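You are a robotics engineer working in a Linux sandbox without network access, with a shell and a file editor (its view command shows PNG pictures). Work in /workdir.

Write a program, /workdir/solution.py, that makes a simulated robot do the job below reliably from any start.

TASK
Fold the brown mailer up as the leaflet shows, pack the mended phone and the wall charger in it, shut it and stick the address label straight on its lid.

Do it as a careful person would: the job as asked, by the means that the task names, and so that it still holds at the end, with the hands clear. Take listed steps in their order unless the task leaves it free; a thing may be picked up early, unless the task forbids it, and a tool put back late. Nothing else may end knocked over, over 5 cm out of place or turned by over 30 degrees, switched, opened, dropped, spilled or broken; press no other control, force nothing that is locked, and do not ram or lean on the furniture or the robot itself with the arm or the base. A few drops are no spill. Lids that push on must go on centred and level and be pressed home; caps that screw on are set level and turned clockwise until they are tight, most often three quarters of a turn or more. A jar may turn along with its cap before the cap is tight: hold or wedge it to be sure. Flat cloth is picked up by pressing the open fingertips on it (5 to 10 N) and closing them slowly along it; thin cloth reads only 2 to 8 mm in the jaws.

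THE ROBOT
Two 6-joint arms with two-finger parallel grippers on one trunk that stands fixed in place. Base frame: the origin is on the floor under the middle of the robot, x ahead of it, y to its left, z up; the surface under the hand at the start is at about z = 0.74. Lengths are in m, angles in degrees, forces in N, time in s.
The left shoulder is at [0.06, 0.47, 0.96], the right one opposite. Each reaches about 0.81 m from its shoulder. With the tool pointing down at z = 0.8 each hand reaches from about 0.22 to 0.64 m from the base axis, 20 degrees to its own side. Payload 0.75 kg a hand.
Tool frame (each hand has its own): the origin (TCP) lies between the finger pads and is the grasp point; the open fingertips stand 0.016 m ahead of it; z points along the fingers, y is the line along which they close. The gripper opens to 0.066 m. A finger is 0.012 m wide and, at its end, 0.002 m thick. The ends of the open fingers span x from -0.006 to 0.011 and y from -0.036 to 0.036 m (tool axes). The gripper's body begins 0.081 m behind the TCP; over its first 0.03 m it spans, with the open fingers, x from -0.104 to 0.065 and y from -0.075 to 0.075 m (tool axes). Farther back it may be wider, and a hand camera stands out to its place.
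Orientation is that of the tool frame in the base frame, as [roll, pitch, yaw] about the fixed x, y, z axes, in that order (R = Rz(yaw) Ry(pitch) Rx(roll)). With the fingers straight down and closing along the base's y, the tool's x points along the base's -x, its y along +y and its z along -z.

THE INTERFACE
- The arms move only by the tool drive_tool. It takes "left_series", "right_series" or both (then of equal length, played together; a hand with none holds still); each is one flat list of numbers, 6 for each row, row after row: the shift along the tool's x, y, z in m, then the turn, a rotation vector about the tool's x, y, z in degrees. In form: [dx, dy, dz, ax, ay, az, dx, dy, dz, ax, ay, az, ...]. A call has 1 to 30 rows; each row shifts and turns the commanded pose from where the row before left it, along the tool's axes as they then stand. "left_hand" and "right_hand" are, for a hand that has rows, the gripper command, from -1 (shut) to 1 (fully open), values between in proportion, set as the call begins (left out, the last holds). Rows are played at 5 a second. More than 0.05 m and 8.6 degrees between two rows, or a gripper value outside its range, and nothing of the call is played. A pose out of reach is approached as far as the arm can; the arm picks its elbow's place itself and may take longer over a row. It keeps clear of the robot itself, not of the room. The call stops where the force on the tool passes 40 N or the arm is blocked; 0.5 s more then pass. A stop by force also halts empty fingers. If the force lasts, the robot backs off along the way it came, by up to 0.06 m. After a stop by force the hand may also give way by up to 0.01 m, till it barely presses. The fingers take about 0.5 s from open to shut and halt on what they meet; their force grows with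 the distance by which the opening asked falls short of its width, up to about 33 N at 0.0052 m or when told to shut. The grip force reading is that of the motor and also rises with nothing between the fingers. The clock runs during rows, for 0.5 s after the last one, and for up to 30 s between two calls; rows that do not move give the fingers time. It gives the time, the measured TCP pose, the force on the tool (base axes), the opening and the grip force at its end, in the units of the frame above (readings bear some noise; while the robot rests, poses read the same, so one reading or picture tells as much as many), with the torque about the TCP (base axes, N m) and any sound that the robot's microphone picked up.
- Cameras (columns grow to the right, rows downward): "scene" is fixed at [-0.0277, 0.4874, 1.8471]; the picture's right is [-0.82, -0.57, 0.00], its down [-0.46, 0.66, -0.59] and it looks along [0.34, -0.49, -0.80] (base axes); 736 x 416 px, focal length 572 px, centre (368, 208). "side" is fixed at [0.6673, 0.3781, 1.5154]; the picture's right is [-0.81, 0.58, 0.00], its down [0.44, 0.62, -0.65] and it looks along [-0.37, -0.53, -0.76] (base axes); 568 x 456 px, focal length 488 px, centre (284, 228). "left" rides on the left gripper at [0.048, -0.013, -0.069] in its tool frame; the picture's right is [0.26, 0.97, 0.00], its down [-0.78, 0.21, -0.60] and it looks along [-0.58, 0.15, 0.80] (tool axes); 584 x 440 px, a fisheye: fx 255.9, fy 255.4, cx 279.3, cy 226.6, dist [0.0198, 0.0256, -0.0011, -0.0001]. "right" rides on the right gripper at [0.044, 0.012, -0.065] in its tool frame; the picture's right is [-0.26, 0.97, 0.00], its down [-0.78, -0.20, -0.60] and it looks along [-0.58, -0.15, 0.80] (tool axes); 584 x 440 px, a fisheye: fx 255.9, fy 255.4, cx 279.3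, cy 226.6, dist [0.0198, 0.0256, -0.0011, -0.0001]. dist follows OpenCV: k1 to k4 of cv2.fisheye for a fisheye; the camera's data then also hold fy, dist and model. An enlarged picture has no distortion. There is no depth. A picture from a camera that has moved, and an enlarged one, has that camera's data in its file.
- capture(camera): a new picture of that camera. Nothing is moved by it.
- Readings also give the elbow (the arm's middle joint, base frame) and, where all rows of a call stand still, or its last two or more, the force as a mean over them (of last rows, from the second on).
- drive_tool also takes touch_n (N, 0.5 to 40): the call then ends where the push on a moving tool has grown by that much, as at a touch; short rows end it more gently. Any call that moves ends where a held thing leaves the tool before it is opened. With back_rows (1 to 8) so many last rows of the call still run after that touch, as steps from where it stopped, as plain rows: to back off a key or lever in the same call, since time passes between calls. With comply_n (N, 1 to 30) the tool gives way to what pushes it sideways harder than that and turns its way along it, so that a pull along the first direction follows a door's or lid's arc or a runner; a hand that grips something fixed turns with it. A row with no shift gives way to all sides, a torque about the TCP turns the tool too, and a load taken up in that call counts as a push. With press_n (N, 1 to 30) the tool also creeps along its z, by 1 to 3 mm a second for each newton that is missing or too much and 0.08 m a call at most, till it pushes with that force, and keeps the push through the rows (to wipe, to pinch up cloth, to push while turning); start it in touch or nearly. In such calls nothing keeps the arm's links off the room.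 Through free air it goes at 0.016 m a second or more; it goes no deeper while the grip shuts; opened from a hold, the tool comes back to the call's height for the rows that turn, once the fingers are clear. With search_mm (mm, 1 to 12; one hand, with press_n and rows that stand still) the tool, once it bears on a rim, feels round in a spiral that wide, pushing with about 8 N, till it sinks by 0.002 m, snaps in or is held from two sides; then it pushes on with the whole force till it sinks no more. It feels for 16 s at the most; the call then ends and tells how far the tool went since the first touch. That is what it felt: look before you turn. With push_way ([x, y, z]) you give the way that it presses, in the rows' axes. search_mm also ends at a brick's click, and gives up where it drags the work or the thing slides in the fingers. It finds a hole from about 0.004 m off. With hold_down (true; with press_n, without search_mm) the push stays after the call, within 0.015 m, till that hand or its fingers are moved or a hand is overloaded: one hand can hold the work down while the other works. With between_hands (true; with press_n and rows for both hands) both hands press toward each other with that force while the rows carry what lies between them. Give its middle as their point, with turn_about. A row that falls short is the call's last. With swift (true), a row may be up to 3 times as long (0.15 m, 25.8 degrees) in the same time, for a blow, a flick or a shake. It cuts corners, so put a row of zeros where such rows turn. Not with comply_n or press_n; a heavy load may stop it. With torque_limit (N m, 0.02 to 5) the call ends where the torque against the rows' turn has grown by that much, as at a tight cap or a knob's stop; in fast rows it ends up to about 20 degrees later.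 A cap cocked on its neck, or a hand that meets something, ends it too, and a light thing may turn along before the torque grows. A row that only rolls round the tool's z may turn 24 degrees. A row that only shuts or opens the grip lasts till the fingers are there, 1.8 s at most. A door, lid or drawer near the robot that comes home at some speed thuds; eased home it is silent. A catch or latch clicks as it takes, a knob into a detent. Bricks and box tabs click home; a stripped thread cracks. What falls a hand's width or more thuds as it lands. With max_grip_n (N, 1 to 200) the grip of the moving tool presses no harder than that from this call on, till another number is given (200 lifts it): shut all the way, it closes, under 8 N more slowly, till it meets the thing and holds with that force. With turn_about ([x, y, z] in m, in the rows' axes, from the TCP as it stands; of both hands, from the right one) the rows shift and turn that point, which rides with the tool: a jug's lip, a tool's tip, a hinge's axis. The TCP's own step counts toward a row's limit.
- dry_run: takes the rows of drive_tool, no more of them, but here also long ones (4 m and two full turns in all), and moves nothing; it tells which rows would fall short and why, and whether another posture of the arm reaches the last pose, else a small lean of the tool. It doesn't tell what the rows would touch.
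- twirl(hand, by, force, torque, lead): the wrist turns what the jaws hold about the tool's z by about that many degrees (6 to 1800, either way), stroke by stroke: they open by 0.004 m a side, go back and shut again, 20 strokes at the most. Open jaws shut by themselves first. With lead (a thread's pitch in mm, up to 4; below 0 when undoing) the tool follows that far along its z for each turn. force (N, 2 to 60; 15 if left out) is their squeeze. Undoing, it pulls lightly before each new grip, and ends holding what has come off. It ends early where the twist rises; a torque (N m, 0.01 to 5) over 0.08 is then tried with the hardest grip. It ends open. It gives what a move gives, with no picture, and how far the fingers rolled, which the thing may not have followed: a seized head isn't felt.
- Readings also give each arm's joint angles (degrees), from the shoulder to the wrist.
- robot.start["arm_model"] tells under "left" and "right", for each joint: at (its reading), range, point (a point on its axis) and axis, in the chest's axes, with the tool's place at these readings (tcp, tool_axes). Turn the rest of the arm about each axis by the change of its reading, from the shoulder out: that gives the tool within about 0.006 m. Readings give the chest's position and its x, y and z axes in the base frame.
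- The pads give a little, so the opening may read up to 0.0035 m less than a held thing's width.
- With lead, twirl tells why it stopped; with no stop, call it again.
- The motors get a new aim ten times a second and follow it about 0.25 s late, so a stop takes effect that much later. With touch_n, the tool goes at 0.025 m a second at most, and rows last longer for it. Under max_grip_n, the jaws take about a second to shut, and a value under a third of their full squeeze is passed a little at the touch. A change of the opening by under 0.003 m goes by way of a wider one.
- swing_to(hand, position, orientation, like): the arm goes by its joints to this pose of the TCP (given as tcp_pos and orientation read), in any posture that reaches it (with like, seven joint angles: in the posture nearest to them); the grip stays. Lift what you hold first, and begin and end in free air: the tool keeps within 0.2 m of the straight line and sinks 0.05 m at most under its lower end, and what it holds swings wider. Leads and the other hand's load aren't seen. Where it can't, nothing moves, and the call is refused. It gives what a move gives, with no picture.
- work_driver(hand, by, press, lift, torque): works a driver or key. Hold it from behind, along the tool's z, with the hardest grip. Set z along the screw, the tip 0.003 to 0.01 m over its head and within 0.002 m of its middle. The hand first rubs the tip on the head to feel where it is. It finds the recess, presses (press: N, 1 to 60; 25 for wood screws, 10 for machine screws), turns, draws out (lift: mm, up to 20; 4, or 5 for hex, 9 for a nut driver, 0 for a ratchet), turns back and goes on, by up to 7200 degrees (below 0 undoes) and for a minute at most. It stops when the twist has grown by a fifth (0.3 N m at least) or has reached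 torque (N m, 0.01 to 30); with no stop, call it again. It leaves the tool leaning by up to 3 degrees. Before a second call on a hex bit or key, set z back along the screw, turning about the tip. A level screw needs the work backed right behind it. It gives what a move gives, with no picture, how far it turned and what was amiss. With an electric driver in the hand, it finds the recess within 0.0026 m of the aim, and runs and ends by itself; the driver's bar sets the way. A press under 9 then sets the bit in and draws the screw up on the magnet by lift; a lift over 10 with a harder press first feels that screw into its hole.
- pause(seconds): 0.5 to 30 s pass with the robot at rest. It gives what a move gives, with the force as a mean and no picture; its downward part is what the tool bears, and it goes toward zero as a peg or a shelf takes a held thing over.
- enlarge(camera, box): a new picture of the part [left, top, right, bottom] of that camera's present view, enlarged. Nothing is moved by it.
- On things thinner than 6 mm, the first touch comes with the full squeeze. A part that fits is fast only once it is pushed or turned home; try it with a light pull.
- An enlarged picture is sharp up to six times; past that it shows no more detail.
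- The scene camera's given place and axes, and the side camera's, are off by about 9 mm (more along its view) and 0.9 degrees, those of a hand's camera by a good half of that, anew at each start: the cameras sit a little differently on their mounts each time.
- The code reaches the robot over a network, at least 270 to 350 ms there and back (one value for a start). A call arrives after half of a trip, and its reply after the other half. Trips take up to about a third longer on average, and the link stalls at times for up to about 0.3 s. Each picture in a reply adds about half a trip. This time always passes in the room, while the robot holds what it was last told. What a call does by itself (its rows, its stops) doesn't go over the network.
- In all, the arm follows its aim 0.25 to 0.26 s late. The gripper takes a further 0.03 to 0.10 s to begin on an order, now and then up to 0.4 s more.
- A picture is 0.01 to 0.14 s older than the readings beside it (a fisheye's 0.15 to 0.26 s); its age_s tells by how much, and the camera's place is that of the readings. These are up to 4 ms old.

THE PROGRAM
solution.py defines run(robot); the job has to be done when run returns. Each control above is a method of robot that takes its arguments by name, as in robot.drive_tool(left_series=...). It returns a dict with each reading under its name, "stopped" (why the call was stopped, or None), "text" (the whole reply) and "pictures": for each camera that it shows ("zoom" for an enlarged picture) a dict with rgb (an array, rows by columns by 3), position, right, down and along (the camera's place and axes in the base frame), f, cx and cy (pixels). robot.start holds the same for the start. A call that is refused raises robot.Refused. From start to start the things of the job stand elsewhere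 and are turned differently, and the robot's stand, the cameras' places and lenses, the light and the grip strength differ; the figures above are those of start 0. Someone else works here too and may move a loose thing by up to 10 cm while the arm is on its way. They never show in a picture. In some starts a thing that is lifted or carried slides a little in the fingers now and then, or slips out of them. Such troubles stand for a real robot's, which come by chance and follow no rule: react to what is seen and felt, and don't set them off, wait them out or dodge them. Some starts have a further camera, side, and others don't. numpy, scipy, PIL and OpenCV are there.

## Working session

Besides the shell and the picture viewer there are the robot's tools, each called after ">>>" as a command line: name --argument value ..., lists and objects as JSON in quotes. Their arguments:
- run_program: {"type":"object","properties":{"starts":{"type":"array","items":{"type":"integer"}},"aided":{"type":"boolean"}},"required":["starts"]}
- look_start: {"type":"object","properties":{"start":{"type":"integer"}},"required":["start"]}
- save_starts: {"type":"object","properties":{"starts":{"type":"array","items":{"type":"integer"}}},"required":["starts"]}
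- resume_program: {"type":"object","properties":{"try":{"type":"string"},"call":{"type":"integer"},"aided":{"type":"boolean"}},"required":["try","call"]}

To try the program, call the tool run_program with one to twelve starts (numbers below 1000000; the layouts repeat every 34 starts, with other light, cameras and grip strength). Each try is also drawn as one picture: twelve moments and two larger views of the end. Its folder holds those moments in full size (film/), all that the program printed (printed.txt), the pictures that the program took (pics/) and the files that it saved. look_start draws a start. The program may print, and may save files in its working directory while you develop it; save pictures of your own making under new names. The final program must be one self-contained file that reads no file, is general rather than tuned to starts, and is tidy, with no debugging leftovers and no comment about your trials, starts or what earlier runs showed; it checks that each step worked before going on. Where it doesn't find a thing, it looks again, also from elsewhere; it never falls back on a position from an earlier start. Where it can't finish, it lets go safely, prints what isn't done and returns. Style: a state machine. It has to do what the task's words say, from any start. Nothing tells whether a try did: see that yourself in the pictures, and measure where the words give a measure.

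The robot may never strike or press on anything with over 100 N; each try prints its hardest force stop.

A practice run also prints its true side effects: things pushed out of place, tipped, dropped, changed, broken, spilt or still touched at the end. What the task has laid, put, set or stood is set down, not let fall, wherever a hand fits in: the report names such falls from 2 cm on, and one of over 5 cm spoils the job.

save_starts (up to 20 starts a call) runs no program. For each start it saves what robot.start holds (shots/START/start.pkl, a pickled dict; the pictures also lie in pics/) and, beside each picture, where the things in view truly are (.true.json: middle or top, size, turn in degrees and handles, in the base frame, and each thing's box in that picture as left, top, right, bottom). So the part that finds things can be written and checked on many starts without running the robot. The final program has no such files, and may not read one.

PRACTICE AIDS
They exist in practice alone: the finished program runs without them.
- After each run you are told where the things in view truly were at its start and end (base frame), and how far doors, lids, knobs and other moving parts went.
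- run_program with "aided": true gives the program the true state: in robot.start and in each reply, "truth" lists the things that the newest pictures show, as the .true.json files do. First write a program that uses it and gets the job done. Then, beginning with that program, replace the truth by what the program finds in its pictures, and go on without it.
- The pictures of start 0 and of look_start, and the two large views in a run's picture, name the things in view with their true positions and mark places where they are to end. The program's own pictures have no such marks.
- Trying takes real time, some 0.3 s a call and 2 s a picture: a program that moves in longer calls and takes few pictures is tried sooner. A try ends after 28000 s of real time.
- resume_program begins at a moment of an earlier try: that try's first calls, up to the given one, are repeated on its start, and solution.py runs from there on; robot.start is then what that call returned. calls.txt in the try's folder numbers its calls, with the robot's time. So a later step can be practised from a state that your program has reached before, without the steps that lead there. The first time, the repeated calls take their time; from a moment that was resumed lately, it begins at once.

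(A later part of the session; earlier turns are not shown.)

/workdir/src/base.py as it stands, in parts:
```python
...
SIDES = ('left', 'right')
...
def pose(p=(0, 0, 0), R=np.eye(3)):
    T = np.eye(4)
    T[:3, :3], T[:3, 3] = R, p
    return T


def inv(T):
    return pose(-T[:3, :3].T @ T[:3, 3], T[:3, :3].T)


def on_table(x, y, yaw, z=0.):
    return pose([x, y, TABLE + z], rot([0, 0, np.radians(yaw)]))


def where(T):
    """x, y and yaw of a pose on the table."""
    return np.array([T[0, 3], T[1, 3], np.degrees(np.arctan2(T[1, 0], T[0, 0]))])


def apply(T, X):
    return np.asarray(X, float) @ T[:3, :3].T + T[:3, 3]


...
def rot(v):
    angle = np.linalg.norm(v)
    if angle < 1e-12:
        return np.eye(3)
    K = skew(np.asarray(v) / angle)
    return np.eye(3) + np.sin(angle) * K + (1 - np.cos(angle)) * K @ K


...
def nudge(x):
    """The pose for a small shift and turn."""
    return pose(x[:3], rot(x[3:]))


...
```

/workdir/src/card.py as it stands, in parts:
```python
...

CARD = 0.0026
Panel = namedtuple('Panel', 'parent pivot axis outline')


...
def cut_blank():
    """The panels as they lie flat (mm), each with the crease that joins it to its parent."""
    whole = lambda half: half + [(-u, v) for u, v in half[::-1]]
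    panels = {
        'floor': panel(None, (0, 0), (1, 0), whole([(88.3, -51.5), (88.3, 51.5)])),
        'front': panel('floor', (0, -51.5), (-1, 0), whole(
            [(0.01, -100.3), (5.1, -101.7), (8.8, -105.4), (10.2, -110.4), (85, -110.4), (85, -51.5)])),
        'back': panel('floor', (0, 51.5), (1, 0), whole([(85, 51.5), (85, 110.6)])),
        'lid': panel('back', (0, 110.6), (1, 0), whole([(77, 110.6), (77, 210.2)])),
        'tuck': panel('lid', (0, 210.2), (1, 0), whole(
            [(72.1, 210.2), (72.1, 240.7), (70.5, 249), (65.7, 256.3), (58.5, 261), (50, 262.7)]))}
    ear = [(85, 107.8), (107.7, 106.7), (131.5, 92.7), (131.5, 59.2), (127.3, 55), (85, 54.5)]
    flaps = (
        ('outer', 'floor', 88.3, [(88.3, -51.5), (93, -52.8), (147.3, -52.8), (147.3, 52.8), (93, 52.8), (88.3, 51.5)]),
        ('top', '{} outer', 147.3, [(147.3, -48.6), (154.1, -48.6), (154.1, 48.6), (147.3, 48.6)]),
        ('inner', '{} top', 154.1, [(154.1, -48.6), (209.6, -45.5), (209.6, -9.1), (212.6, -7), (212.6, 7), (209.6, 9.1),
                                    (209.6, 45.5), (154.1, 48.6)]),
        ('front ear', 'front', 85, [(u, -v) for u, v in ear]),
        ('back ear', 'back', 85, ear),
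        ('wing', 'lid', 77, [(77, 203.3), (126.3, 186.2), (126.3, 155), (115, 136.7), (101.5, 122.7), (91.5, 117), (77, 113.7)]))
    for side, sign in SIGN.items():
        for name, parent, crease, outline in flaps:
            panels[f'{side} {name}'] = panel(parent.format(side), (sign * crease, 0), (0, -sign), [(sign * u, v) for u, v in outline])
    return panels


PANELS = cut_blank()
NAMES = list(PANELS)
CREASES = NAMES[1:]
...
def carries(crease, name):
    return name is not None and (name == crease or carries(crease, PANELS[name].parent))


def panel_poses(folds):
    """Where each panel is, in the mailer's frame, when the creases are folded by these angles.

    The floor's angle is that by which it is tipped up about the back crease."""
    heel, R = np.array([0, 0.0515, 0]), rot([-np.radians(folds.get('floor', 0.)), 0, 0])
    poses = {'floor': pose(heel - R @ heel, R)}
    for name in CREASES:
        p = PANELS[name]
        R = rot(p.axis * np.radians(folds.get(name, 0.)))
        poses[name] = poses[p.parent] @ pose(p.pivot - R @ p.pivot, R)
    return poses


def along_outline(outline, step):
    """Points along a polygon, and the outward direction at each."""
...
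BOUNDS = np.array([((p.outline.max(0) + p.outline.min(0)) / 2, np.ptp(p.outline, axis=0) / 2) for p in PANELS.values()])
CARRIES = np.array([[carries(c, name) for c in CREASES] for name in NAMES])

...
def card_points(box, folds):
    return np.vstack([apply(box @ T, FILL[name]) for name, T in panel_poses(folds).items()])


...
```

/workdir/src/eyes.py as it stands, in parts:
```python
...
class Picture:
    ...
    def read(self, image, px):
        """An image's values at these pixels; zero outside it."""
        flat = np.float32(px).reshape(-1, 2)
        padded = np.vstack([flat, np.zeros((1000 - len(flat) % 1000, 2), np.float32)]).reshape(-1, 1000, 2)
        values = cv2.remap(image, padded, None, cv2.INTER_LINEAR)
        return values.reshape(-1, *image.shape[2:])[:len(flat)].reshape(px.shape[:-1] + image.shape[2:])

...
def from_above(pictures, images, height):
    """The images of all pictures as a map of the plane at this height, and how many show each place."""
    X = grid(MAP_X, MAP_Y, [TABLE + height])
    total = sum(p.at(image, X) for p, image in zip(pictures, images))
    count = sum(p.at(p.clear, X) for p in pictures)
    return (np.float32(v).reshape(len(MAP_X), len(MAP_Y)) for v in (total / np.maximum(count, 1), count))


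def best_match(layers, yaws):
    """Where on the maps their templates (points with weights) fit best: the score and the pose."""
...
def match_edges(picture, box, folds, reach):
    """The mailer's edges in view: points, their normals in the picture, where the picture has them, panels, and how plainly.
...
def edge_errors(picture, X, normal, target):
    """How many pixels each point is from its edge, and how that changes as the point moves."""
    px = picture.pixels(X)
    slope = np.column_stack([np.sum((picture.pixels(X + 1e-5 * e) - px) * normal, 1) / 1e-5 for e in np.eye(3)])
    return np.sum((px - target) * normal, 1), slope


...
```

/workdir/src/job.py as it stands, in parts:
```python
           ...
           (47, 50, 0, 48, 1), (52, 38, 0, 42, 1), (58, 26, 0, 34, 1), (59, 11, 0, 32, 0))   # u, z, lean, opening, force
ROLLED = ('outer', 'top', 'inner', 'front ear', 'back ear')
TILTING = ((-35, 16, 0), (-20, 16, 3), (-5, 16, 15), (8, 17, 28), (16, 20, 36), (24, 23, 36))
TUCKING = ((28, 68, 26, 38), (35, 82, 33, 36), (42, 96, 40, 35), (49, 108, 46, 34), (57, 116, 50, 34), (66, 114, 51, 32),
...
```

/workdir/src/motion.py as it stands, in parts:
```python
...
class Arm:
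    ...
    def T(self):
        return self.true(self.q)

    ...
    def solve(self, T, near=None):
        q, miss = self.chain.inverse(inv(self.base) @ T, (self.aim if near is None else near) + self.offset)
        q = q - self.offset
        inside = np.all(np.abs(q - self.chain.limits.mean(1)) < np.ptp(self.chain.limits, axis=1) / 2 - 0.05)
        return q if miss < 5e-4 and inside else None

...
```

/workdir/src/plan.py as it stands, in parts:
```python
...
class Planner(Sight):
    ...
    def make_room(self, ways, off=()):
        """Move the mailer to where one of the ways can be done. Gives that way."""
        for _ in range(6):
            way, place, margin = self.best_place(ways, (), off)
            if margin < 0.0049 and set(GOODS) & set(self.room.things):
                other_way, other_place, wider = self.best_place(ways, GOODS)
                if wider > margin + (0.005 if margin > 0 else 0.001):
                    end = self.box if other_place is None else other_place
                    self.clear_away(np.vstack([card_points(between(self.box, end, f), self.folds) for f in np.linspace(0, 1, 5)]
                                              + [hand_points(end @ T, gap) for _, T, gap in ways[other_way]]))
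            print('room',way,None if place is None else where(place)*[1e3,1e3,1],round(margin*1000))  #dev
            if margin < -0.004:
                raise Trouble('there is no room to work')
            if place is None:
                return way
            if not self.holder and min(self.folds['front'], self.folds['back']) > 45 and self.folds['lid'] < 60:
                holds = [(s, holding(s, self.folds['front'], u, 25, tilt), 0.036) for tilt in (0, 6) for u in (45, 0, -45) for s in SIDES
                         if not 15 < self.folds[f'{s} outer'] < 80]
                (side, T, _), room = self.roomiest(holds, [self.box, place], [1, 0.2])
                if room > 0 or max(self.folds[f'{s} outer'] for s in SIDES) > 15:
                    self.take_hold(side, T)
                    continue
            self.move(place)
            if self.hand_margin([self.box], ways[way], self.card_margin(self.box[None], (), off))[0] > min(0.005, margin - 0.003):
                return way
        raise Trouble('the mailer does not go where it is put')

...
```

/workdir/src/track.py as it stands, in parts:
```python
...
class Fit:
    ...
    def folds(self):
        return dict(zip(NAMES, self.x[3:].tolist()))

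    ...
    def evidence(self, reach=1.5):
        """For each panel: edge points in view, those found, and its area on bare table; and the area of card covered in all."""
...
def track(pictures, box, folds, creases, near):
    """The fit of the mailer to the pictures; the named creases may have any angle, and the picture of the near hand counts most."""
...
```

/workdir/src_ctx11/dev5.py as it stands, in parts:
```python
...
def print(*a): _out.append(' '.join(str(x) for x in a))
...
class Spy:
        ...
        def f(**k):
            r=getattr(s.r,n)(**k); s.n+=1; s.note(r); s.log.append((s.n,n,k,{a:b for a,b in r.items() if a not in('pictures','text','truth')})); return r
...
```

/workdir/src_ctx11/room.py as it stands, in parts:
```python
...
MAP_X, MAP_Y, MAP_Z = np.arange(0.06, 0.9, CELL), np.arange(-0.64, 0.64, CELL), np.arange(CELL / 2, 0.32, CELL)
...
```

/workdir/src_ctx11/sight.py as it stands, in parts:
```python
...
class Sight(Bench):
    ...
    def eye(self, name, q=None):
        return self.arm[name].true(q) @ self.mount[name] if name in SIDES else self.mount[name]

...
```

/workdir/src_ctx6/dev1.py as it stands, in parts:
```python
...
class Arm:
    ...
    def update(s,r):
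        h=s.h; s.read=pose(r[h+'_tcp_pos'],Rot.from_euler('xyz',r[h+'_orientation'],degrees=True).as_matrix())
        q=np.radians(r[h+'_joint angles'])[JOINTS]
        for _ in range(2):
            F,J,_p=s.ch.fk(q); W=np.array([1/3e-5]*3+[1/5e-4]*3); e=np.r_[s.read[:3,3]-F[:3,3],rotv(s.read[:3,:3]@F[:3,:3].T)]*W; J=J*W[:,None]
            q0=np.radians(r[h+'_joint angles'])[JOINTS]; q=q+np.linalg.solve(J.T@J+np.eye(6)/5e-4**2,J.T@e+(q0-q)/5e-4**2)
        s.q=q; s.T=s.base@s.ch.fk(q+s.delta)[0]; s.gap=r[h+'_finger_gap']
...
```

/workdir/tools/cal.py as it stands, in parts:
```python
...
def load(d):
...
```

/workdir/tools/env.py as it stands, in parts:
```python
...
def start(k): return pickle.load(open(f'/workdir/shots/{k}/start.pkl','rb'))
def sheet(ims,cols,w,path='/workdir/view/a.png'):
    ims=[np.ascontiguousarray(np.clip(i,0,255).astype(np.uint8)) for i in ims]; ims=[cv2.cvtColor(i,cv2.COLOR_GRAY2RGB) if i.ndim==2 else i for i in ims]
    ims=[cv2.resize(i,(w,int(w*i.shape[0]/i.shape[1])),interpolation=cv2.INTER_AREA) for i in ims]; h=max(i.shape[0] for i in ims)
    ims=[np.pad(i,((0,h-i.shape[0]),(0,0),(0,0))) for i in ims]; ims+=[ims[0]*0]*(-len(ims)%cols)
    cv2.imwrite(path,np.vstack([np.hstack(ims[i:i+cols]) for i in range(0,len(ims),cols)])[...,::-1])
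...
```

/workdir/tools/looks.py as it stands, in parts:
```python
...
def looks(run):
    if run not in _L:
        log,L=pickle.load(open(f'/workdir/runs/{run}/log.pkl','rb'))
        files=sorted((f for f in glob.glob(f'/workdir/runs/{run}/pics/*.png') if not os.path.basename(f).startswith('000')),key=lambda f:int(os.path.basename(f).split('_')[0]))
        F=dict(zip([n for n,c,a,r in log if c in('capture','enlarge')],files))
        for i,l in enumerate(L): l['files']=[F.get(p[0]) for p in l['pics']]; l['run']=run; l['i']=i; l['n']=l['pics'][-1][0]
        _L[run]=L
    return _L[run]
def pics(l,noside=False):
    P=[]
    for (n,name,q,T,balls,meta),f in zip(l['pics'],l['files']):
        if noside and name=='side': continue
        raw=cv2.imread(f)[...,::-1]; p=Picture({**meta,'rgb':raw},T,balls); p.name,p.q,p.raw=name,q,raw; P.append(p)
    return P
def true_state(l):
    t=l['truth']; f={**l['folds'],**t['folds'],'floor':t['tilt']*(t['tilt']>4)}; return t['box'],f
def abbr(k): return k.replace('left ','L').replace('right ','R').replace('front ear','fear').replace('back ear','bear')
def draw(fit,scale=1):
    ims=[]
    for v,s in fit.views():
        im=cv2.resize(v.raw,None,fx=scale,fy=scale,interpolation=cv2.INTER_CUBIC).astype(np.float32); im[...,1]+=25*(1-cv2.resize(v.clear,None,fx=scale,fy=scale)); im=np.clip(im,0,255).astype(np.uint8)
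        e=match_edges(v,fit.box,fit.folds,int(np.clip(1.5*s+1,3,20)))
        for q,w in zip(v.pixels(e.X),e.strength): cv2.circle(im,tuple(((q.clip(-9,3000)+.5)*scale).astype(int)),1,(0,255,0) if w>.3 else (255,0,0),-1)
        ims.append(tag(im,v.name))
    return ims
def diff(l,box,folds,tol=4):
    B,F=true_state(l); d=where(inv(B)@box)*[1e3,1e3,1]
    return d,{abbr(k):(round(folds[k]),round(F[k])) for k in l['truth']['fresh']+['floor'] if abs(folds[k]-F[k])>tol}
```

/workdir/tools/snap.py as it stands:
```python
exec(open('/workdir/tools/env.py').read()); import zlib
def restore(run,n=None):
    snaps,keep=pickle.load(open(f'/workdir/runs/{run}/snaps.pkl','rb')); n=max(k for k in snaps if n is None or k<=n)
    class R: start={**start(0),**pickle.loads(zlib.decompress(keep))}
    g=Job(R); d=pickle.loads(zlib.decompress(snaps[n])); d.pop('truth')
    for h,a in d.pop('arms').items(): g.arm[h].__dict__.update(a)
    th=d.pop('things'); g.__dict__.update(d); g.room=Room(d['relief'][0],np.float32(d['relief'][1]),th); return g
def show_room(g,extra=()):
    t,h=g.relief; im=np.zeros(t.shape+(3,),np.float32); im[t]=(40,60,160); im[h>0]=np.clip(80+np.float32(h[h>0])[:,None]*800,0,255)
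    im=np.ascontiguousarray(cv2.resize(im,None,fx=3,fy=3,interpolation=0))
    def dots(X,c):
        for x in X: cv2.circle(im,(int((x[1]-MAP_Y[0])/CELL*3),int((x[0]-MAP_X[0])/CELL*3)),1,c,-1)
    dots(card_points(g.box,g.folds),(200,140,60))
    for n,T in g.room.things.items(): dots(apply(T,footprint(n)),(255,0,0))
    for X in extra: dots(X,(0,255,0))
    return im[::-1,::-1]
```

```bash
cd /workdir; cp -r src src_ctx12; ls runs | tail -30; cat > tools/evt.py <<'E'
# python3 tools/evt.py RUN [noside] : tracker on all logged looks
exec(open('/workdir/tools/looks.py').read())
np.set_printoptions(precision=1)
noside='noside' in sys.argv; ALL='all' in sys.argv
for run in [a for a in sys.argv[1:] if a[0]=='0']:
    L=looks(run); T=0; D=[]
    for l in L:
        if l['kind']!='look' or None in l['files']: continue
        P=pics(l,noside); t1=time.time(); f=track(P,l['box'],l['folds'],l['creases'],l['near']); T+=time.time()-t1; e=[x.sum() for x in f.evidence()]
        d,bad=diff(l,f.box,f.folds,5); D.append(d)
        if ALL or bad or np.abs(d/[2.5,2.5,1]).max()>1 or e[1]/e[0]<.5 or e[2]/e[3]>.03: print(l['i'],l['state'],[abbr(c) for c in l['creases']][:4],l['near'] or '',d,bad,f'n{e[0]:.0f} f{e[1]/e[0]:.2f} b{e[2]/e[3]:.3f}')
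    print(run,len(D),'looks',f'{T:.0f}s','rms',np.sqrt(np.mean(np.square(D),0)),'median',np.median(np.abs(D),0))
E
export OMP_NUM_THREADS=1; (python3 tools/evt.py 083_start0 083_start3 > /tmp/a.txt &  python3 tools/evt.py 083_start12 083_start20 083_start9 > /tmp/b.txt; wait); cat /tmp/a.txt /tmp/b.txt
```

```text
077_start1
077_start12
077_start20
077_start3
078_start12
078_start20
078_start3
079_start1
079_start12
079_start20
079_start3
080_start1
080_start12
080_start20
080_start3
081_start0
081_start1
081_start12
081_start20
082_start0
082_start12
082_start20
082_start3
082_start9
083_start0
083_start12
083_start20
083_start25
083_start3
083_start9
21 stand_front ['front']  [-1.3 -0.4 -0.2] {'Lfear': (0, -7), 'Rfear': (-2, -7)} n938 f0.87 b0.003
25 crease_back ['front']  [2.  2.2 0.1] {'front': (108, 68), 'floor': (1, 27)} n978 f0.24 b0.218
41 fold_ears [] right [24.7 24.9  3.8] {'Rwing': (0, -8)} n555 f0.07 b0.094
49 fold_ears []  [-1.   6.9 -1.4] {} n637 f0.36 b0.054
51 fold_ears ['Lbear']  [-1.4 -0.1  0. ] {'Lbear': (84, 92)} n529 f0.81 b0.003
61 fold_ears []  [ 0.9 -0.8  0. ] {'back': (88, 73)} n885 f0.63 b0.016
65 fold_sides [] right [-0.4 -1.   0.2] {'Rinner': (0, 6), 'Rtop': (0, 6), 'Rfear': (78, 89)} n660 f0.74 b0.007
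72 fold_sides [] left [-0.4  0.5  0.2] {'Ltop': (1, 6), 'Lfear': (79, 89)} n359 f0.67 b0.002
73 fold_sides ['Louter']  [-0.3 -0.1  0.2] {'Ltop': (78, 83), 'Linner': (102, 96)} n353 f0.80 b0.000
083_start0 96 looks 74s rms [2.6 2.7 0.4] median [0.5 0.3 0.1]
39 stand_front ['front']  [ 0.1  0.5 -0.4] {'Lfear': (0, -11)} n870 f0.90 b0.008
44 crease_back []  [-0.3 -0.4 -0.3] {'Rfear': (1, -11)} n1032 f0.89 b0.006
48 crease_back ['front']  [-5.1  2.  -0. ] {'floor': (0, 27)} n1079 f0.21 b0.364
49 stand_back [] left [-0.3 -0.9  0.1] {'front': (86, 65)} n694 f0.75 b0.025
56 fold_ears [] right [ 0.2 -0.1 -0.1] {'Rbear': (0, -37), 'front': (57, 50)} n1023 f0.60 b0.016
60 fold_ears []  [ 0.3  0.1 -0.1] {'front': (96, 84)} n864 f0.71 b0.010
66 fold_ears [] left [ 0.5 -0.8 -0. ] {'front': (85, 67)} n926 f0.67 b0.004
70 fold_ears []  [0.5 5.7 0.3] {} n819 f0.72 b0.011
72 fold_ears ['Rbear']  [-0.2 -0.7  0.1] {'Rbear': (80, 85)} n760 f0.58 b0.010
73 fold_ears []  [1.  3.6 0. ] {'back': (86, 75), 'Rfear': (0, -7)} n717 f0.59 b0.006
77 fold_sides [] right [ 0.1 -0.1 -0.2] {'Rtop': (0, 7), 'Rinner': (0, 6), 'Rfear': (78, 89)} n635 f0.76 b0.004
83 fold_sides [] left [ 1.2 -1.1 -0.1] {'Ltop': (1, 6), 'Lfear': (77, 89)} n520 f0.77 b0.006
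84 fold_sides ['Louter']  [ 1.  -1.3  0.1] {'Louter': (98, 90), 'Ltop': (78, 86), 'Linner': (102, 94)} n756 f0.68 b0.002
102 pack [] left [ 1.2 -2.6 -0.2] {} n814 f0.67 b0.014
109 shut ['lid', 'tuck']  [ 0.2  0.6 -0.1] {} n1334 f0.70 b0.031
113 shut ['front']  [ 0.6 -0.1  0. ] {} n1314 f0.67 b0.033
114 shut [] left [ 1.5 -0.8 -0.1] {} n1056 f0.59 b0.033
115 shut ['lid']  [-8.2 14.5 10.1] {'tuck': (86, 72)} n1211 f0.27 b0.140
116 stick_label []  [ 0.   0.1 -0.1] {'tuck': (79, 72)} n1191 f0.64 b0.031
118 stick_label [] right [ 75.9 -22.  -16.3] {'lid': (92, 6)} n1092 f0.11 b0.543
120 stick_label ['front', 'back', 'lid', 'tuck']  [ 0.8 -0.6 -0.4] {'Ltop': (65, 89), 'Linner': (108, 90), 'Rfear': (80, 89)} n1184 f0.77 b0.019
124 stick_label []  [ 0.3 -0.4 -0.1] {'Lwing': (92, 108)} n450 f0.73 b0.016
128 stick_label ['front', 'back', 'lid', 'tuck']  [ 0.6 -0.  -0.2] {'Ltop': (70, 89), 'Linner': (98, 90), 'Rtop': (62, 90), 'Rinner': (112, 89)} n1236 f0.79 b0.024
131 stick_label ['front', 'back', 'lid', 'tuck']  [ 0.7 -0.1 -0.2] {'Ltop': (69, 89), 'Linner': (99, 90)} n1252 f0.77 b0.025
132 stick_label ['front', 'back', 'lid', 'tuck']  [ 0.2 -0.6 -0.2] {'Ltop': (71, 89), 'Linner': (95, 90)} n1269 f0.78 b0.026
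083_start3 119 looks 140s rms [7.1 2.6 1.8] median [0.5 0.5 0.2]
18 stand_front ['front']  [ 0.   0.2 -0.4] {'Lfear': (0, -8), 'Rfear': (0, -8)} n724 f0.81 b0.009
22 crease_back ['front']  [-2.8  1.4 -0.3] {'front': (85, 62), 'floor': (0, 27)} n858 f0.23 b0.162
34 fold_ears [] left [-0.7  0.5 -0.3] {'back': (91, 81)} n537 f0.66 b0.003
36 fold_ears []  [20.3 28.8  4.6] {'Lbear': (-35, -8), 'back': (80, 56), 'Rbear': (-30, -14)} n238 f0.07 b0.063
40 fold_ears []  [-0.1  0.6 -0.6] {'front': (95, 89)} n785 f0.51 b0.042
42 fold_ears ['Lbear']  [-0.1  0.2 -0.5] {'Lbear': (0, 28)} n706 f0.80 b0.006
44 fold_ears ['front', 'back', 'lid', 'tuck']  [ 0.4  0.2 -0.3] {} n889 f0.80 b0.042
53 fold_ears [] left [-0.7 -1.3 -0.1] {} n483 f0.78 b0.031
54 fold_ears []  [-0.5 -0.7 -0.1] {} n436 f0.81 b0.032
55 fold_ears []  [ 0.1 -0.3  0.1] {} n577 f0.76 b0.035
57 fold_ears []  [ 0.9  0.3 -0.3] {'back': (88, 73)} n576 f0.56 b0.025
61 fold_sides []  [ 0.  -0.6 -0.1] {} n406 f0.79 b0.038
62 fold_sides [] right [-0.2  0.2 -0.5] {'Rinner': (1, 6), 'Rtop': (1, 7), 'Rfear': (79, 89)} n417 f0.64 b0.003
64 fold_sides ['Router']  [ 0.3 -0.3 -0.5] {} n409 f0.74 b0.041
65 fold_sides ['front']  [-0.4  0.4 -0.5] {} n459 f0.73 b0.063
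69 fold_sides [] left [ 0.8  0.4 -0.2] {'Ltop': (1, 7), 'Lfear': (79, 89)} n386 f0.71 b0.007
74 fold_wings ['front']  [ 0.3  0.7 -0.1] {} n761 f0.67 b0.049
75 fold_wings [] left [ 0.1  0.7 -0.1] {} n512 f0.62 b0.051
76 fold_wings []  [ 0.2 -0.  -0.2] {} n427 f0.64 b0.044
77 fold_wings ['Rwing']  [-0.6  0.8 -0.3] {'Rwing': (98, 92)} n575 f0.62 b0.006
89 pack []  [ 0.4  0.5 -0.1] {} n389 f0.68 b2.178
98 stick_label []  [ 1.3  0.2 -0.3] {} n699 f0.71 b0.032
083_start12 93 looks 45s rms [2.2 3.  0.6] median [0.3 0.4 0.2]
14 stand_front ['front']  [  0.4 -13.4   6.3] {} n434 f0.24 b0.273
15 crease_back [] left [-0.4 -0.3  0.1] {'front': (78, 72)} n155 f0.45 b0.008
20 crease_back []  [-1.7  0.5  0.1] {'front': (99, 89)} n340 f0.82 b0.007
22 crease_back ['front']  [-6.8 -0.7 -0.8] {'front': (81, 61), 'floor': (0, 28)} n476 f0.09 b0.900
25 stand_front ['front']  [-0.3 -0.2  0.2] {'Rfear': (-1, -23), 'Lfear': (-1, -23)} n469 f0.74 b0.011
32 stand_back ['front', 'Lbear', 'Rbear']  [-0.4 -0.3  0.2] {'Rbear': (0, -27)} n460 f0.88 b0.007
34 fold_ears [] left [ 0.1 -0.5 -0. ] {'Lbear': (1, -27), 'front': (85, 74)} n567 f0.61 b0.015
38 fold_ears [] right [-0.2  0.7 -0.1] {'front': (92, 84)} n486 f0.70 b0.007
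41 fold_ears ['Lbear']  [-0.1  0.5  0.1] {'back': (85, 76)} n510 f0.45 b0.035
51 fold_ears ['Rbear']  [0.5 0.1 0.2] {'Rbear': (81, 87)} n418 f0.50 b0.032
52 fold_ears []  [ 0.5 -0.7  0.1] {'back': (87, 71)} n429 f0.52 b0.055
56 fold_sides [] right [ 0.7 -1.3 -0.1] {'Rinner': (0, 6), 'Rtop': (0, 6), 'Rfear': (77, 89)} n372 f0.67 b0.014
64 fold_sides [] left [ 0.5 -0.4  0.1] {'Ltop': (1, 6), 'Lfear': (78, 89)} n145 f0.48 b0.006
65 fold_sides ['Louter']  [-0.1 -1.  -0. ] {'Ltop': (78, 84), 'Linner': (102, 95)} n332 f0.67 b0.001
68 fold_wings ['Lwing']  [ 2.4  0.2 -0.1] {'Lwing': (97, 91)} n349 f0.53 b0.007
84 pack []  [ 0.2  0.2 -0.1] {'tuck': (66, 59)} n329 f0.74 b0.020
86 shut ['lid', 'tuck']  [ 0.4 -0.5 -0.3] {} n368 f0.57 b0.039
93 stick_label []  [0.9 0.6 0.2] {} n418 f0.70 b0.035
98 press_label ['lid']  [ 0.   0.9 -0.2] {} n324 f0.67 b0.061
083_start20 88 looks 25s rms [0.9 1.5 0.7] median [0.4 0.4 0.1]
33 stand_front ['front']  [-0.1 -0.1  0. ] {'Rfear': (1, -9)} n873 f0.91 b0.006
34 crease_back [] right [-0.2 -0.3  0.4] {'Lfear': (0, -9)} n717 f0.87 b0.003
083_start9 44 looks 90s rms [0.4 0.3 0.2] median [0.2 0.3 0.1]
```

```bash
cd /workdir; cat > /tmp/t.py <<'E'
exec(open('/workdir/tools/looks.py').read())
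np.set_printoptions(precision=2)
rows=[]
for run in sys.argv[1:]:
  for l in looks(run):
    if l['kind']!='look' or None in l['files']: continue
    P=pics(l); f=track(P,l['box'],l['folds'],(),l['near']); shown,found,bare,cov=f.evidence(); B,F=true_state(l)
    d,_=diff(l,f.box,f.folds)
    if np.abs(d/[4,4,1.5]).max()>1: continue
    for k,n in enumerate(NAMES):
        if n in l['truth']['fresh'] and all(abs(F[c]-f.folds[c])<5 for c in NAMES if c!=n and carries(c,n)): rows.append((run,l['i'],n,abs(F[n]-f.folds[n]),shown[k],found[k],bare[k],cov[k]))
pickle.dump(rows,open('/tmp/rows_%s.pkl'%sys.argv[1],'wb'))
E
export OMP_NUM_THREADS=1; (python3 /tmp/t.py 083_start0 083_start3 &  python3 /tmp/t.py 083_start12 083_start20 083_start9; wait); python3 - <<'E'
import pickle,numpy as np
R=pickle.load(open('/tmp/rows_083_start0.pkl','rb'))+pickle.load(open('/tmp/rows_083_start12.pkl','rb'))
np.set_printoptions(precision=2,suppress=True)
for part in 'front back lid tuck outer top inner ear wing'.split():
    r=[x for x in R if x[2].split()[-1]==part and x[4]>=10]
    g=np.array([x[5]/x[4] for x in r if x[3]<4]); b=np.array([x[5]/x[4] for x in r if x[3]>9])
    print(part,len(g),'good pct 2,10,25,50',np.percentile(g,[2,10,25,50]),'bad',np.sort(b)[::-1][:14])
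E
```

```text
front 271 good pct 2,10,25,50 [0.41 0.65 0.74 0.85] bad [0.8  0.58 0.51 0.34 0.29 0.26]
back 111 good pct 2,10,25,50 [0.06 0.25 0.55 0.85] bad [0.81 0.77 0.53]
lid 34 good pct 2,10,25,50 [0.24 0.57 0.69 0.78] bad []
tuck 53 good pct 2,10,25,50 [0.   0.43 0.58 0.73] bad []
outer 647 good pct 2,10,25,50 [0.51 0.69 0.79 0.89] bad []
top 221 good pct 2,10,25,50 [0.07 0.33 0.43 0.54] bad []
inner 621 good pct 2,10,25,50 [0.12 0.37 0.57 0.85] bad []
ear 969 good pct 2,10,25,50 [0.25 0.5  0.69 0.85] bad [0.69 0.57 0.54 0.4  0.39 0.36 0.35 0.33 0.32 0.3  0.22 0.21 0.21 0.2 ]
wing 359 good pct 2,10,25,50 [0.12 0.53 0.7  0.84] bad [0.64 0.5 ]
```

```bash
cd /workdir; cat > /tmp/t.py <<'E'
exec(open('/workdir/tools/looks.py').read())
for d in sorted(glob.glob('/workdir/runs/08[0-2]*')):
    run=os.path.basename(d)
    try: L=looks(run)
    except Exception as e: print(run,e); continue
    out=[]
    for l in L:
        if l['kind']!='look' or not l['truth']: continue
        B,F=true_state(l)
        for s in SIDES:
            t=tuple(round(F[f'{s} {p}']) for p in ('outer','top','inner'))
            if 10<t[0]<82 and (not out or out[-1][2]!=t): out.append((l['i'],s[0],t))
    print(run,len(L),sum(None in l['files'] for l in L),out)
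E
python3 /tmp/t.py
```

```text
080_start1 10 0 []
080_start12 55 0 []
080_start20 40 0 []
080_start3 47 0 []
081_start0 68 0 [(65, 'r', (50, 37, 72))]
081_start1 39 0 []
081_start12 48 0 []
081_start20 77 0 [(59, 'r', (52, 34, 72)), (62, 'r', (52, 33, 72)), (65, 'r', (52, 35, 72)), (67, 'r', (51, 35, 72)), (69, 'r', (52, 32, 72)), (72, 'r', (52, 36, 72)), (74, 'r', (51, 36, 72)), (76, 'r', (52, 33, 72))]
082_start0 70 0 [(56, 'r', (52, 38, 69)), (57, 'r', (51, 38, 69)), (61, 'r', (52, 38, 70)), (67, 'r', (52, 38, 71)), (68, 'r', (51, 38, 71))]
082_start12 44 0 []
082_start20 21 0 []
082_start3 78 0 [(66, 'r', (52, 41, 66)), (67, 'r', (51, 41, 66)), (71, 'r', (52, 41, 66)), (75, 'r', (52, 42, 67)), (76, 'r', (51, 42, 67))]
082_start9 61 0 []
```

```bash
cd /workdir; cat > src/track.py <<'E'

# ---------------------------------------------------------------- following the mailer

RANGES = {'front': (0, 112), 'back': (0, 100), 'lid': (-70, 96), 'tuck': (-10, 120), 'outer': (0, 96), 'ear': (-45, 120), 'wing': (-10, 120)}
SIDE_SHAPES = ((0, 0, 0), (52, 38, 70), (90, 90, 90))   # flat, sprung open and locked: outer wall, top and inner wall
CHAIN = ('outer', 'top', 'inner')
ROLLED = (*CHAIN, 'front ear', 'back ear')
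ANGLES = slice(3, 3 + len(NAMES))


def locked(folds):
    """The creases that a rolled side keeps as they are."""
    return [f'{s} {part}' for s in SIDES if min(folds[f'{s} outer'], folds[f'{s} inner']) > 80 for part in ROLLED]


class Fit:
    """A guess at the mailer's place and folds and at the cameras' poses, held against pictures.

    x: the place (m, m, degrees), the angles and a correction for each camera; doubt: how far x may be from its start."""

    def __init__(self, pictures, box, folds, near):
        cameras = [np.repeat([0.0006, 0.002], 3) * (1 if near is None else 0.5 if p.name == near else 2) for p in pictures]
        angles = [1 if name in locked(folds) or folds[name] == 0 else 6 for name in NAMES]
        self.pictures, self.doubt = pictures, np.r_[0.01, 0.01, 4, angles, np.ravel(cameras)]
        self.x = self.start = np.r_[where(box), [folds[name] for name in NAMES], np.zeros(6 * len(pictures))]

    def but(self, changes):
        other = copy.copy(self)
        other.x, other.start, other.doubt = self.x.copy(), self.start.copy(), self.doubt.copy()
        for name, value in changes.items():
            k = slice(3) if name == 'place' else 3 + NAMES.index(name)
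            other.x[k] = other.start[k] = value
            other.doubt[k] = self.doubt[k] if name == 'place' else 8 if value else 1
        return other

    @property
    def box(self):
        return on_table(*self.x[:3])

    @property
    def folds(self):
        return dict(zip(NAMES, self.x[ANGLES].tolist()))

    def views(self):
        """Each picture with its camera where this guess has it, and its pixels per millimetre at the mailer."""
        for p, d in zip(self.pictures, self.x[ANGLES.stop:].reshape(-1, 6)):
            view = copy.copy(p)
            view.T = p.T @ nudge(d)
            yield view, p.f[0] / 1000 / max(0.13, np.linalg.norm(p.T[:3, 3] - self.box[:3, 3]))

    def refined(self, *reaches):
        """The guess moved till its edges lie on those of the pictures, sought within these millimetres."""
        fit = copy.copy(self)
        for reach in reaches:
            J, error, scale, weight = fit.misfit(reach)
            step = np.zeros(len(fit.x))
            for k in range(5):
                w = weight * (1 + ((error + J @ step) / np.maximum(1, scale / (1.5 + k))) ** 2) ** -2 / np.maximum(2, scale / 1.5) ** 2
                H = J.T @ (J * w[:, None]) + np.diag(fit.doubt ** -2.)
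                step = -np.linalg.solve(H, J.T @ (w * error) + (fit.x - fit.start) / fit.doubt ** 2)
            fit.x = fit.x + step
        return fit

    def misfit(self, reach):
        """For each edge point found: how its error changes with x, that error, the pixels searched and its weight."""
        box, folds, parts = self.box, self.folds, []
        frames = box @ np.array(list(panel_poses(folds).values()))
        hinges = np.array([(apply(T, p.pivot), T[:3, :3] @ p.axis) for T, p in zip(frames, PANELS.values())])
        hinges[0] = apply(box, HEEL), -box[:3, 0]
        for i, (view, scale) in enumerate(self.views()):
            pixels = int(np.clip(reach * scale, 3, 20))
            edges = match_edges(view, box, folds, pixels)
            X, normal, target, panel, strength = (values[edges.strength > 0] for values in edges)
            error, slope = edge_errors(view, X, normal, target)
            turns = np.radians(np.cross(X, slope) @ hinges[:, 1].T - slope @ np.cross(hinges[:, 1], hinges[:, 0]).T)
            J = np.zeros((len(X), len(self.x)))
            J[:, :2], J[:, 2] = slope[:, :2], np.radians(np.cross(X - box[:3, 3], slope)[:, 2])
            J[:, ANGLES] = turns * CARRIES[panel]
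            slope = slope @ view.T[:3, :3]
            J[:, ANGLES.stop + 6 * i:][:, :6] = -np.hstack([slope, np.cross(apply(inv(view.T), X), slope)])
            parts.append((J, error, np.full(len(X), pixels), strength))
        return map(np.concatenate, zip(*parts))

    def evidence(self, reach=1.5):
        """For each panel: its edge points in view, those of them found, and its area (cm2) on bare table and on card."""
        box, folds = self.box, self.folds
        outlines = [apply(box @ T, OUTLINES[name]) for name, T in panel_poses(folds).items()]
        shown, found, bare, covered = np.zeros((4, len(NAMES)))
        for view, scale in self.views():
            edges = match_edges(view, box, folds, int(np.clip(reach * scale + 1, 3, 20)))
            shown += np.bincount(edges.panel, None, len(NAMES))
            found += np.bincount(edges.panel, np.minimum(1.5 * edges.strength, 1), len(NAMES))
            drawn = np.zeros(view.small.shape, np.uint8)
            for k in np.argsort([-np.linalg.norm(X.mean(0) - view.T[:3, 3]) for X in outlines]):
                cv2.fillPoly(drawn, [np.int32(view.pixels(outlines[k]).clip(-999, 2000) * 4)], int(k) + 1, shift=3)
            on = drawn > 0
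            bare += np.bincount(drawn[on] - 1, view.small[on] < -0.5, len(NAMES)) / (5 * scale) ** 2
            covered += np.bincount(drawn[on] - 1, view.small[on] > 0.5, len(NAMES)) / (5 * scale) ** 2
        return np.array([shown, found, bare, covered])

    def score(self, reach=1.5):
        return self.evidence(reach).sum(1) @ [-0.3, 1, -2.5, 1.2]

    def share_found(self):
        shown, found = self.evidence().sum(1)[:2]
        return found / (shown + 20)

    def others(self, crease):
        """Guesses with other angles of one crease."""
        guesses = [self.but({crease: a}) for a in np.arange(*RANGES[crease.split()[-1]], 6 if crease in ('back', 'lid') else 9)]
        if crease == 'back':
            return [g.but({'floor': 0}) for g in guesses] + [self.but({'back': a, 'floor': a}) for a in (16, 22, 28, 34, 40)]
        if crease.endswith('outer'):
            return guesses + [self.but({crease.replace('outer', part): a for part, a in zip(CHAIN, shape)}) for shape in SIDE_SHAPES]
        return guesses

    def scanned(self, crease):
        """The best guess over all angles of one crease."""
        guesses, k = self.others(crease), 3 + NAMES.index(crease)
        scores = np.array([g.score(3) for g in guesses])
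        peaks = np.flatnonzero(scores == ndimage.maximum_filter1d(scores, 3))
        rivals = [guesses[i].refined(6, 3, 2) for i in peaks[np.argsort(-scores[peaks])[:2]]]
        return max([self] + rivals, key=lambda g: g.score() - 8 * min(1, abs(g.x[k] - self.x[k]) / 15))

    def mended(self, creases):
        """The guess with the named creases scanned, and those that carry a panel that the pictures do not bear out."""
        fit = self
        for k, crease in enumerate(NAMES):
            if crease.split()[-1] in RANGES and (crease.endswith('outer') or crease not in locked(fit.folds)):
                shown, found, bare, covered = fit.evidence()[:, CARRIES[:, k]].sum(1)
                if crease in creases or found + 3 < 0.62 * shown or bare > 0.1 * covered + 2:
                    fit = fit.scanned(crease)
        return fit

    def searched(self):
        """The guess moved to where, within a wide range, the pictures leave room for this shape."""
        X = card_points(np.eye(4), self.folds)
        levels, layers = np.round(X[:, 2] / 0.025), []
        near = np.hypot(*np.meshgrid(MAP_X - self.x[0], MAP_Y - self.x[1], indexing='ij')) < 0.45
        for level in np.unique(levels):
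            chart, count = from_above(self.pictures, [np.minimum(p.kind, 0.3) for p in self.pictures], level * 0.025)
            layers.append((chart * count * near, X[levels == level], 1))
        yaw = where(best_match(layers, self.x[2] + np.arange(-60, 61, 6))[1])[2]
        return self.but({'place': where(best_match(layers, yaw + np.arange(-4, 5, 2))[1])})


def track(pictures, box, folds, creases, near):
    """The fit of the mailer to the pictures; the named creases may have any angle, and the near hand's picture counts most."""
    starts = [Fit(pictures, box, folds, near)]
    if 10 < folds['back'] < 50:
        starts = [starts[0].but({'floor': a}) for a in (0, folds['back'])]
    best = lambda guesses: max(guesses, key=Fit.score)
    fit = best(start.refined(10, 7, 4, 3, 2) for start in starts)
    if fit.share_found() < 0.5:
        fit = best([fit] + [start.searched().refined(10, 10, 7, 4, 3, 2) for start in starts])
    return fit.mended(creases).refined(2)
E
python3 - <<'E'
import re
s=open('/workdir/src/card.py').read()
s=s.replace("CARD = 0.0026\n","CARD = 0.0026\nHEEL = np.array([0, 0.0515, 0])\n")
s=s.replace("""    heel, R = np.array([0, 0.0515, 0]), rot([-np.radians(folds.get('floor', 0.)), 0, 0])
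    poses = {'floor': pose(heel - R @ heel, R)}""","""    R = rot([-np.radians(folds.get('floor', 0.)), 0, 0])
    poses = {'floor': pose(HEEL - R @ HEEL, R)}""")
s=s.replace("CARRIES = np.array([[carries(c, name) for c in CREASES] for name in NAMES])","CARRIES = np.array([[carries(c, name) for c in NAMES] for name in NAMES])\nOUTLINES = {name: np.insert(along_outline(p.outline, 0.005)[0], 2, CARD / 2, 1) for name, p in PANELS.items()}")
open('/workdir/src/card.py','w').write(s)
s=open('/workdir/src/job.py').read()
s=s.replace("ROLLED = ('outer', 'top', 'inner', 'front ear', 'back ear')\n","")
open('/workdir/src/job.py','w').write(s)
s=open('/workdir/tools/evt.py').read()
s=s.replace("track(P,l['box'],l['folds'],l['creases'],l['near'])","track(P,l['box'],snapped(l['folds']),l['creases'],l['near'])").replace("or e[1]/e[0]<.5 or e[2]/e[3]>.03","or e[1]/e[0]<.45")
s=s.replace("d,bad=diff(l,f.box,f.folds,5);","d,bad=diff(l,f.box,f.folds,6); B,F=true_state(l); bad={k:v for k,v in bad.items() if not(k[1:] in('top','inner','fear') and l['state']=='fold_sides' and abs(v[0]-v[1])<13)}; bad.update({abbr(k)+'?':(round(f.folds[k]),round(F[k])) for k in NAMES if k not in l['truth']['fresh'] and abs(f.folds[k]-F[k])>12 and abs(f.folds[k]-l['folds'][k])>8});")
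open('/workdir/tools/evt.py','w').write(s)
open('/workdir/tools/looks.py','a').write("def snapped(F): return {k:0 if abs(v)<3.5 else v for k,v in F.items()}\n")
E
grep -n CARRIES src/*.py; export OMP_NUM_THREADS=1; (python3 tools/evt.py 083_start0 083_start3 > /tmp/a.txt &  python3 tools/evt.py 083_start12 083_start20 083_start9 > /tmp/b.txt; wait); cat /tmp/a.txt /tmp/b.txt
```

```text
src/card.py:91:CARRIES = np.array([[carries(c, name) for c in NAMES] for name in NAMES])
src/track.py:78:            J[:, ANGLES] = turns * CARRIES[panel]
src/track.py:130:                shown, found, bare, covered = fit.evidence()[:, CARRIES[:, k]].sum(1)
21 stand_front ['front']  [-1.1 -0.4 -0.2] {'Rfear': (0, -7)} n937 f0.89 b0.003
41 fold_ears [] right [0.6 0.4 0. ] {'back': (67, 78), 'Rwing': (0, -8)} n576 f0.77 b0.003
49 fold_ears []  [-0.8 -0.2 -0.2] {'Rfear': (-9, -19)} n649 f0.87 b0.004
51 fold_ears ['Lbear']  [-1.4 -0.1  0. ] {'Lbear': (82, 92)} n527 f0.81 b0.003
78 fold_wings [] left [0.5 0.1 0.1] {'Linner': (93, 86)} n699 f0.67 b0.005
083_start0 96 looks 127s rms [0.6 0.4 0.2] median [0.4 0.3 0.1]
2 crease_front ['front']  [-0.3  0.2  0. ] {'front?': (99, 0)} n787 f0.95 b0.006
5 crease_front ['front']  [ 0.3  0.4 -0. ] {'front?': (54, 0)} n769 f0.94 b0.005
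73 fold_ears []  [0.1 3.9 0.1] {'Rfear': (0, -7)} n744 f0.78 b0.005
77 fold_sides [] right [-0.  -0.4 -0.3] {'Rbear': (83, 89)} n635 f0.76 b0.004
83 fold_sides [] left [ 1.2 -1.6 -0.2] {'Lfear': (117, 89)} n468 f0.86 b0.004
102 pack [] left [ 1.2 -2.6 -0.2] {} n819 f0.67 b0.014
118 stick_label [] right [ 0.7 -1.  -0.3] {'Lwing': (55, 91), 'lid': (-10, 6), 'tuck': (117, 72)} n945 f0.64 b0.023
124 stick_label []  [ 0.7 -0.4 -0.1] {'Lwing': (92, 108)} n450 f0.73 b0.015
127 stick_label ['front', 'back', 'lid', 'tuck']  [ 0.6 -1.3  0.2] {'Lwing?': (92, 111)} n1108 f0.82 b0.009
083_start3 119 looks 199s rms [0.7 0.8 0.2] median [0.5 0.4 0.2]
32 stand_back ['front', 'Lbear', 'Rbear']  [-0.6  0.7 -0.4] {'front?': (55, 80)} n901 f0.81 b0.004
36 fold_ears []  [41.8  0.2 -2.5] {'Louter': (17, 1), 'Lbear': (-44, -8), 'Rbear': (99, -14), 'Rfear?': (63, -18)} n231 f0.41 b0.025
53 fold_ears [] left [ 2.2 -0.1 -0.1] {'tuck': (96, -1)} n520 f0.70 b0.005
54 fold_ears []  [ 1.  -0.5 -0.1] {'tuck': (98, -1)} n455 f0.76 b0.007
89 pack []  [ 0.5  0.2 -0.3] {'lid': (-52, -42), 'tuck': (66, 59)} n367 f0.63 b0.040
083_start12 93 looks 129s rms [4.4 0.5 0.4] median [0.4 0.3 0.2]
14 stand_front ['front']  [ 0.4 -1.8  0.2] {'front?': (88, 72)} n441 f0.79 b0.017
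15 crease_back [] left [17.6 -2.5  0.8] {'Louter': (10, 0), 'front': (89, 72)} n167 f0.49 b0.018
18 crease_back []  [0.1 0.1 0. ] {'front': (106, 72)} n389 f0.77 b0.008
20 crease_back []  [-1.4  0.5  0.1] {'front': (99, 89)} n339 f0.82 b0.006
26 stand_back [] left [-0.5 -0.   0.1] {'back': (84, 27)} n186 f0.77 b0.012
27 stand_back [] right [ 0.1 -0.2  0.2] {'lid?': (68, 0)} n241 f0.83 b0.006
30 stand_back []  [ 0.  -0.4  0.1] {'lid?': (-70, 0)} n390 f0.88 b0.008
32 stand_back ['front', 'Lbear', 'Rbear']  [-0.4 -0.3  0.2] {'Rbear': (0, -27)} n462 f0.88 b0.007
41 fold_ears ['Lbear']  [-0.3  1.   0.1] {'Lbear': (81, 90)} n525 f0.82 b0.006
44 fold_ears []  [-0.9 -1.4 -0.2] {'back': (29, 77)} n189 f0.69 b0.004
45 fold_ears ['back']  [1.5 0.6 0. ] {'Router': (58, 0)} n365 f0.73 b0.004
61 fold_sides [] right [ 0.5 -1.3 -0. ] {'back': (30, 88)} n287 f0.72 b0.007
63 fold_sides []  [-0.7 -1.3 -0.5] {'back': (28, 88)} n213 f0.69 b0.013
69 fold_wings ['front']  [ 1.  -0.8  0.2] {'back': (31, 84)} n455 f0.64 b0.010
77 pack ['front']  [-0.3  0.6  0.1] {'back?': (0, 84)} n367 f0.68 b0.009
84 pack []  [ 0.2  0.2 -0.1] {'tuck': (66, 59)} n329 f0.74 b0.020
86 shut ['lid', 'tuck']  [0.3 0.4 0.1] {'front?': (106, 87), 'back?': (0, 84)} n377 f0.62 b0.019
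88 shut ['lid']  [0.1 0.3 0.2] {'Rwing': (59, 92)} n492 f0.82 b0.022
98 press_label ['lid']  [ 0.1  0.9 -0.2] {'lid?': (79, 91)} n324 f0.67 b0.055
083_start20 88 looks 121s rms [2.  0.7 0.2] median [0.3 0.5 0.1]
12 crease_front [] right [ 0.6 -0.2  0. ] {'Rwing?': (98, 0)} n572 f0.88 b0.003
33 stand_front ['front']  [-0.1 -0.   0. ] {'Rfear': (0, -9)} n877 f0.91 b0.006
34 crease_back [] right [-0.3 -0.3  0.4] {'Lfear': (0, -9)} n718 f0.87 b0.003
083_start9 44 looks 76s rms [0.4 0.3 0.2] median [0.3 0.2 0.1]
```

```bash
cd /workdir; cat > /tmp/t.py <<'E'
exec(open('/workdir/tools/looks.py').read())
np.set_printoptions(precision=0)
ims=[]
for a in sys.argv[1:]:
    run,i=a.split(':'); l=looks('083_start'+run)[int(i)]; P=pics(l); f=track(P,l['box'],snapped(l['folds']),l['creases'],l['near']); B,F=true_state(l)
    g=Fit(P,B,snapped(F),l['near']).refined(4,3,2); e,eg=f.evidence(),g.evidence()
    print(a,'fit',e.sum(1),round(f.score()),'true',eg.sum(1),round(g.score()))
    for k,n in enumerate(NAMES):
        if abs(e[:,k]-eg[:,k]).max()>5: print('    ',abbr(n),round(f.folds[n]),e[:,k],round(g.folds[n]),eg[:,k])
    d=draw(g); ims+=d+[d[0]*0]*(4-len(d))
sheet(ims,4,480)
E
python3 /tmp/t.py 3:2 20:26 20:61 12:53 20:77
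```

```text
3:2 fit [ 787.  747.   11. 1667.] 2485 true [ 862.  750.   11. 1668.] 2466
     front 99 [0. 0. 0. 0.] 0 [36.  0.  0.  0.]
     Lfear 0 [0. 0. 0. 0.] 0 [25.  3.  0.  1.]
     Rfear 0 [0. 0. 0. 0.] 0 [14.  0.  0.  0.]
20:26 fit [186. 144.   4. 314.] 455 true [215. 144.   4. 312.] 444
     tuck 0 [0. 0. 0. 0.] 0 [38.  0.  0.  0.]
     Rwing 0 [10.  0.  0.  0.] 0 [0. 0. 0. 0.]
20:61 fit [287. 206.   3. 423.] 621 true [257. 162.   5. 424.] 581
     floor 0 [ 28.  25.   0. 160.] 0 [  9.   7.   0. 161.]
     back 30 [20. 20.  0. 50.] 88 [ 0.  0.  0. 39.]
     lid 0 [0. 0. 0. 2.] 0 [ 0.  0.  0. 14.]
     tuck 0 [14.  0.  0.  0.] 0 [20.  0.  0.  0.]
     Lwing 0 [0. 0. 0. 0.] 0 [6. 0. 0. 0.]
     Router 90 [13. 12.  0.  0.] 90 [7. 6. 1. 0.]
12:53 fit [520. 363.   3. 665.] 996 true [481. 373.  19. 665.] 978
     front 83 [61. 50.  1. 43.] 83 [65. 54.  1. 68.]
     lid 0 [31.  8.  0. 91.] 0 [ 0.  0.  1. 90.]
     tuck 96 [89. 16.  1. 71.] 0 [76. 28. 17. 43.]
20:77 fit [367. 250.   2. 187.] 360 true [445. 249.   2. 187.] 335
     lid -48 [0. 0. 0. 0.] -43 [6. 0. 0. 0.]
     tuck 66 [0. 0. 0. 0.] 59 [63.  0.  0.  0.]
     Lwing 91 [0. 0. 0. 0.] 91 [9. 0. 0. 0.]
```

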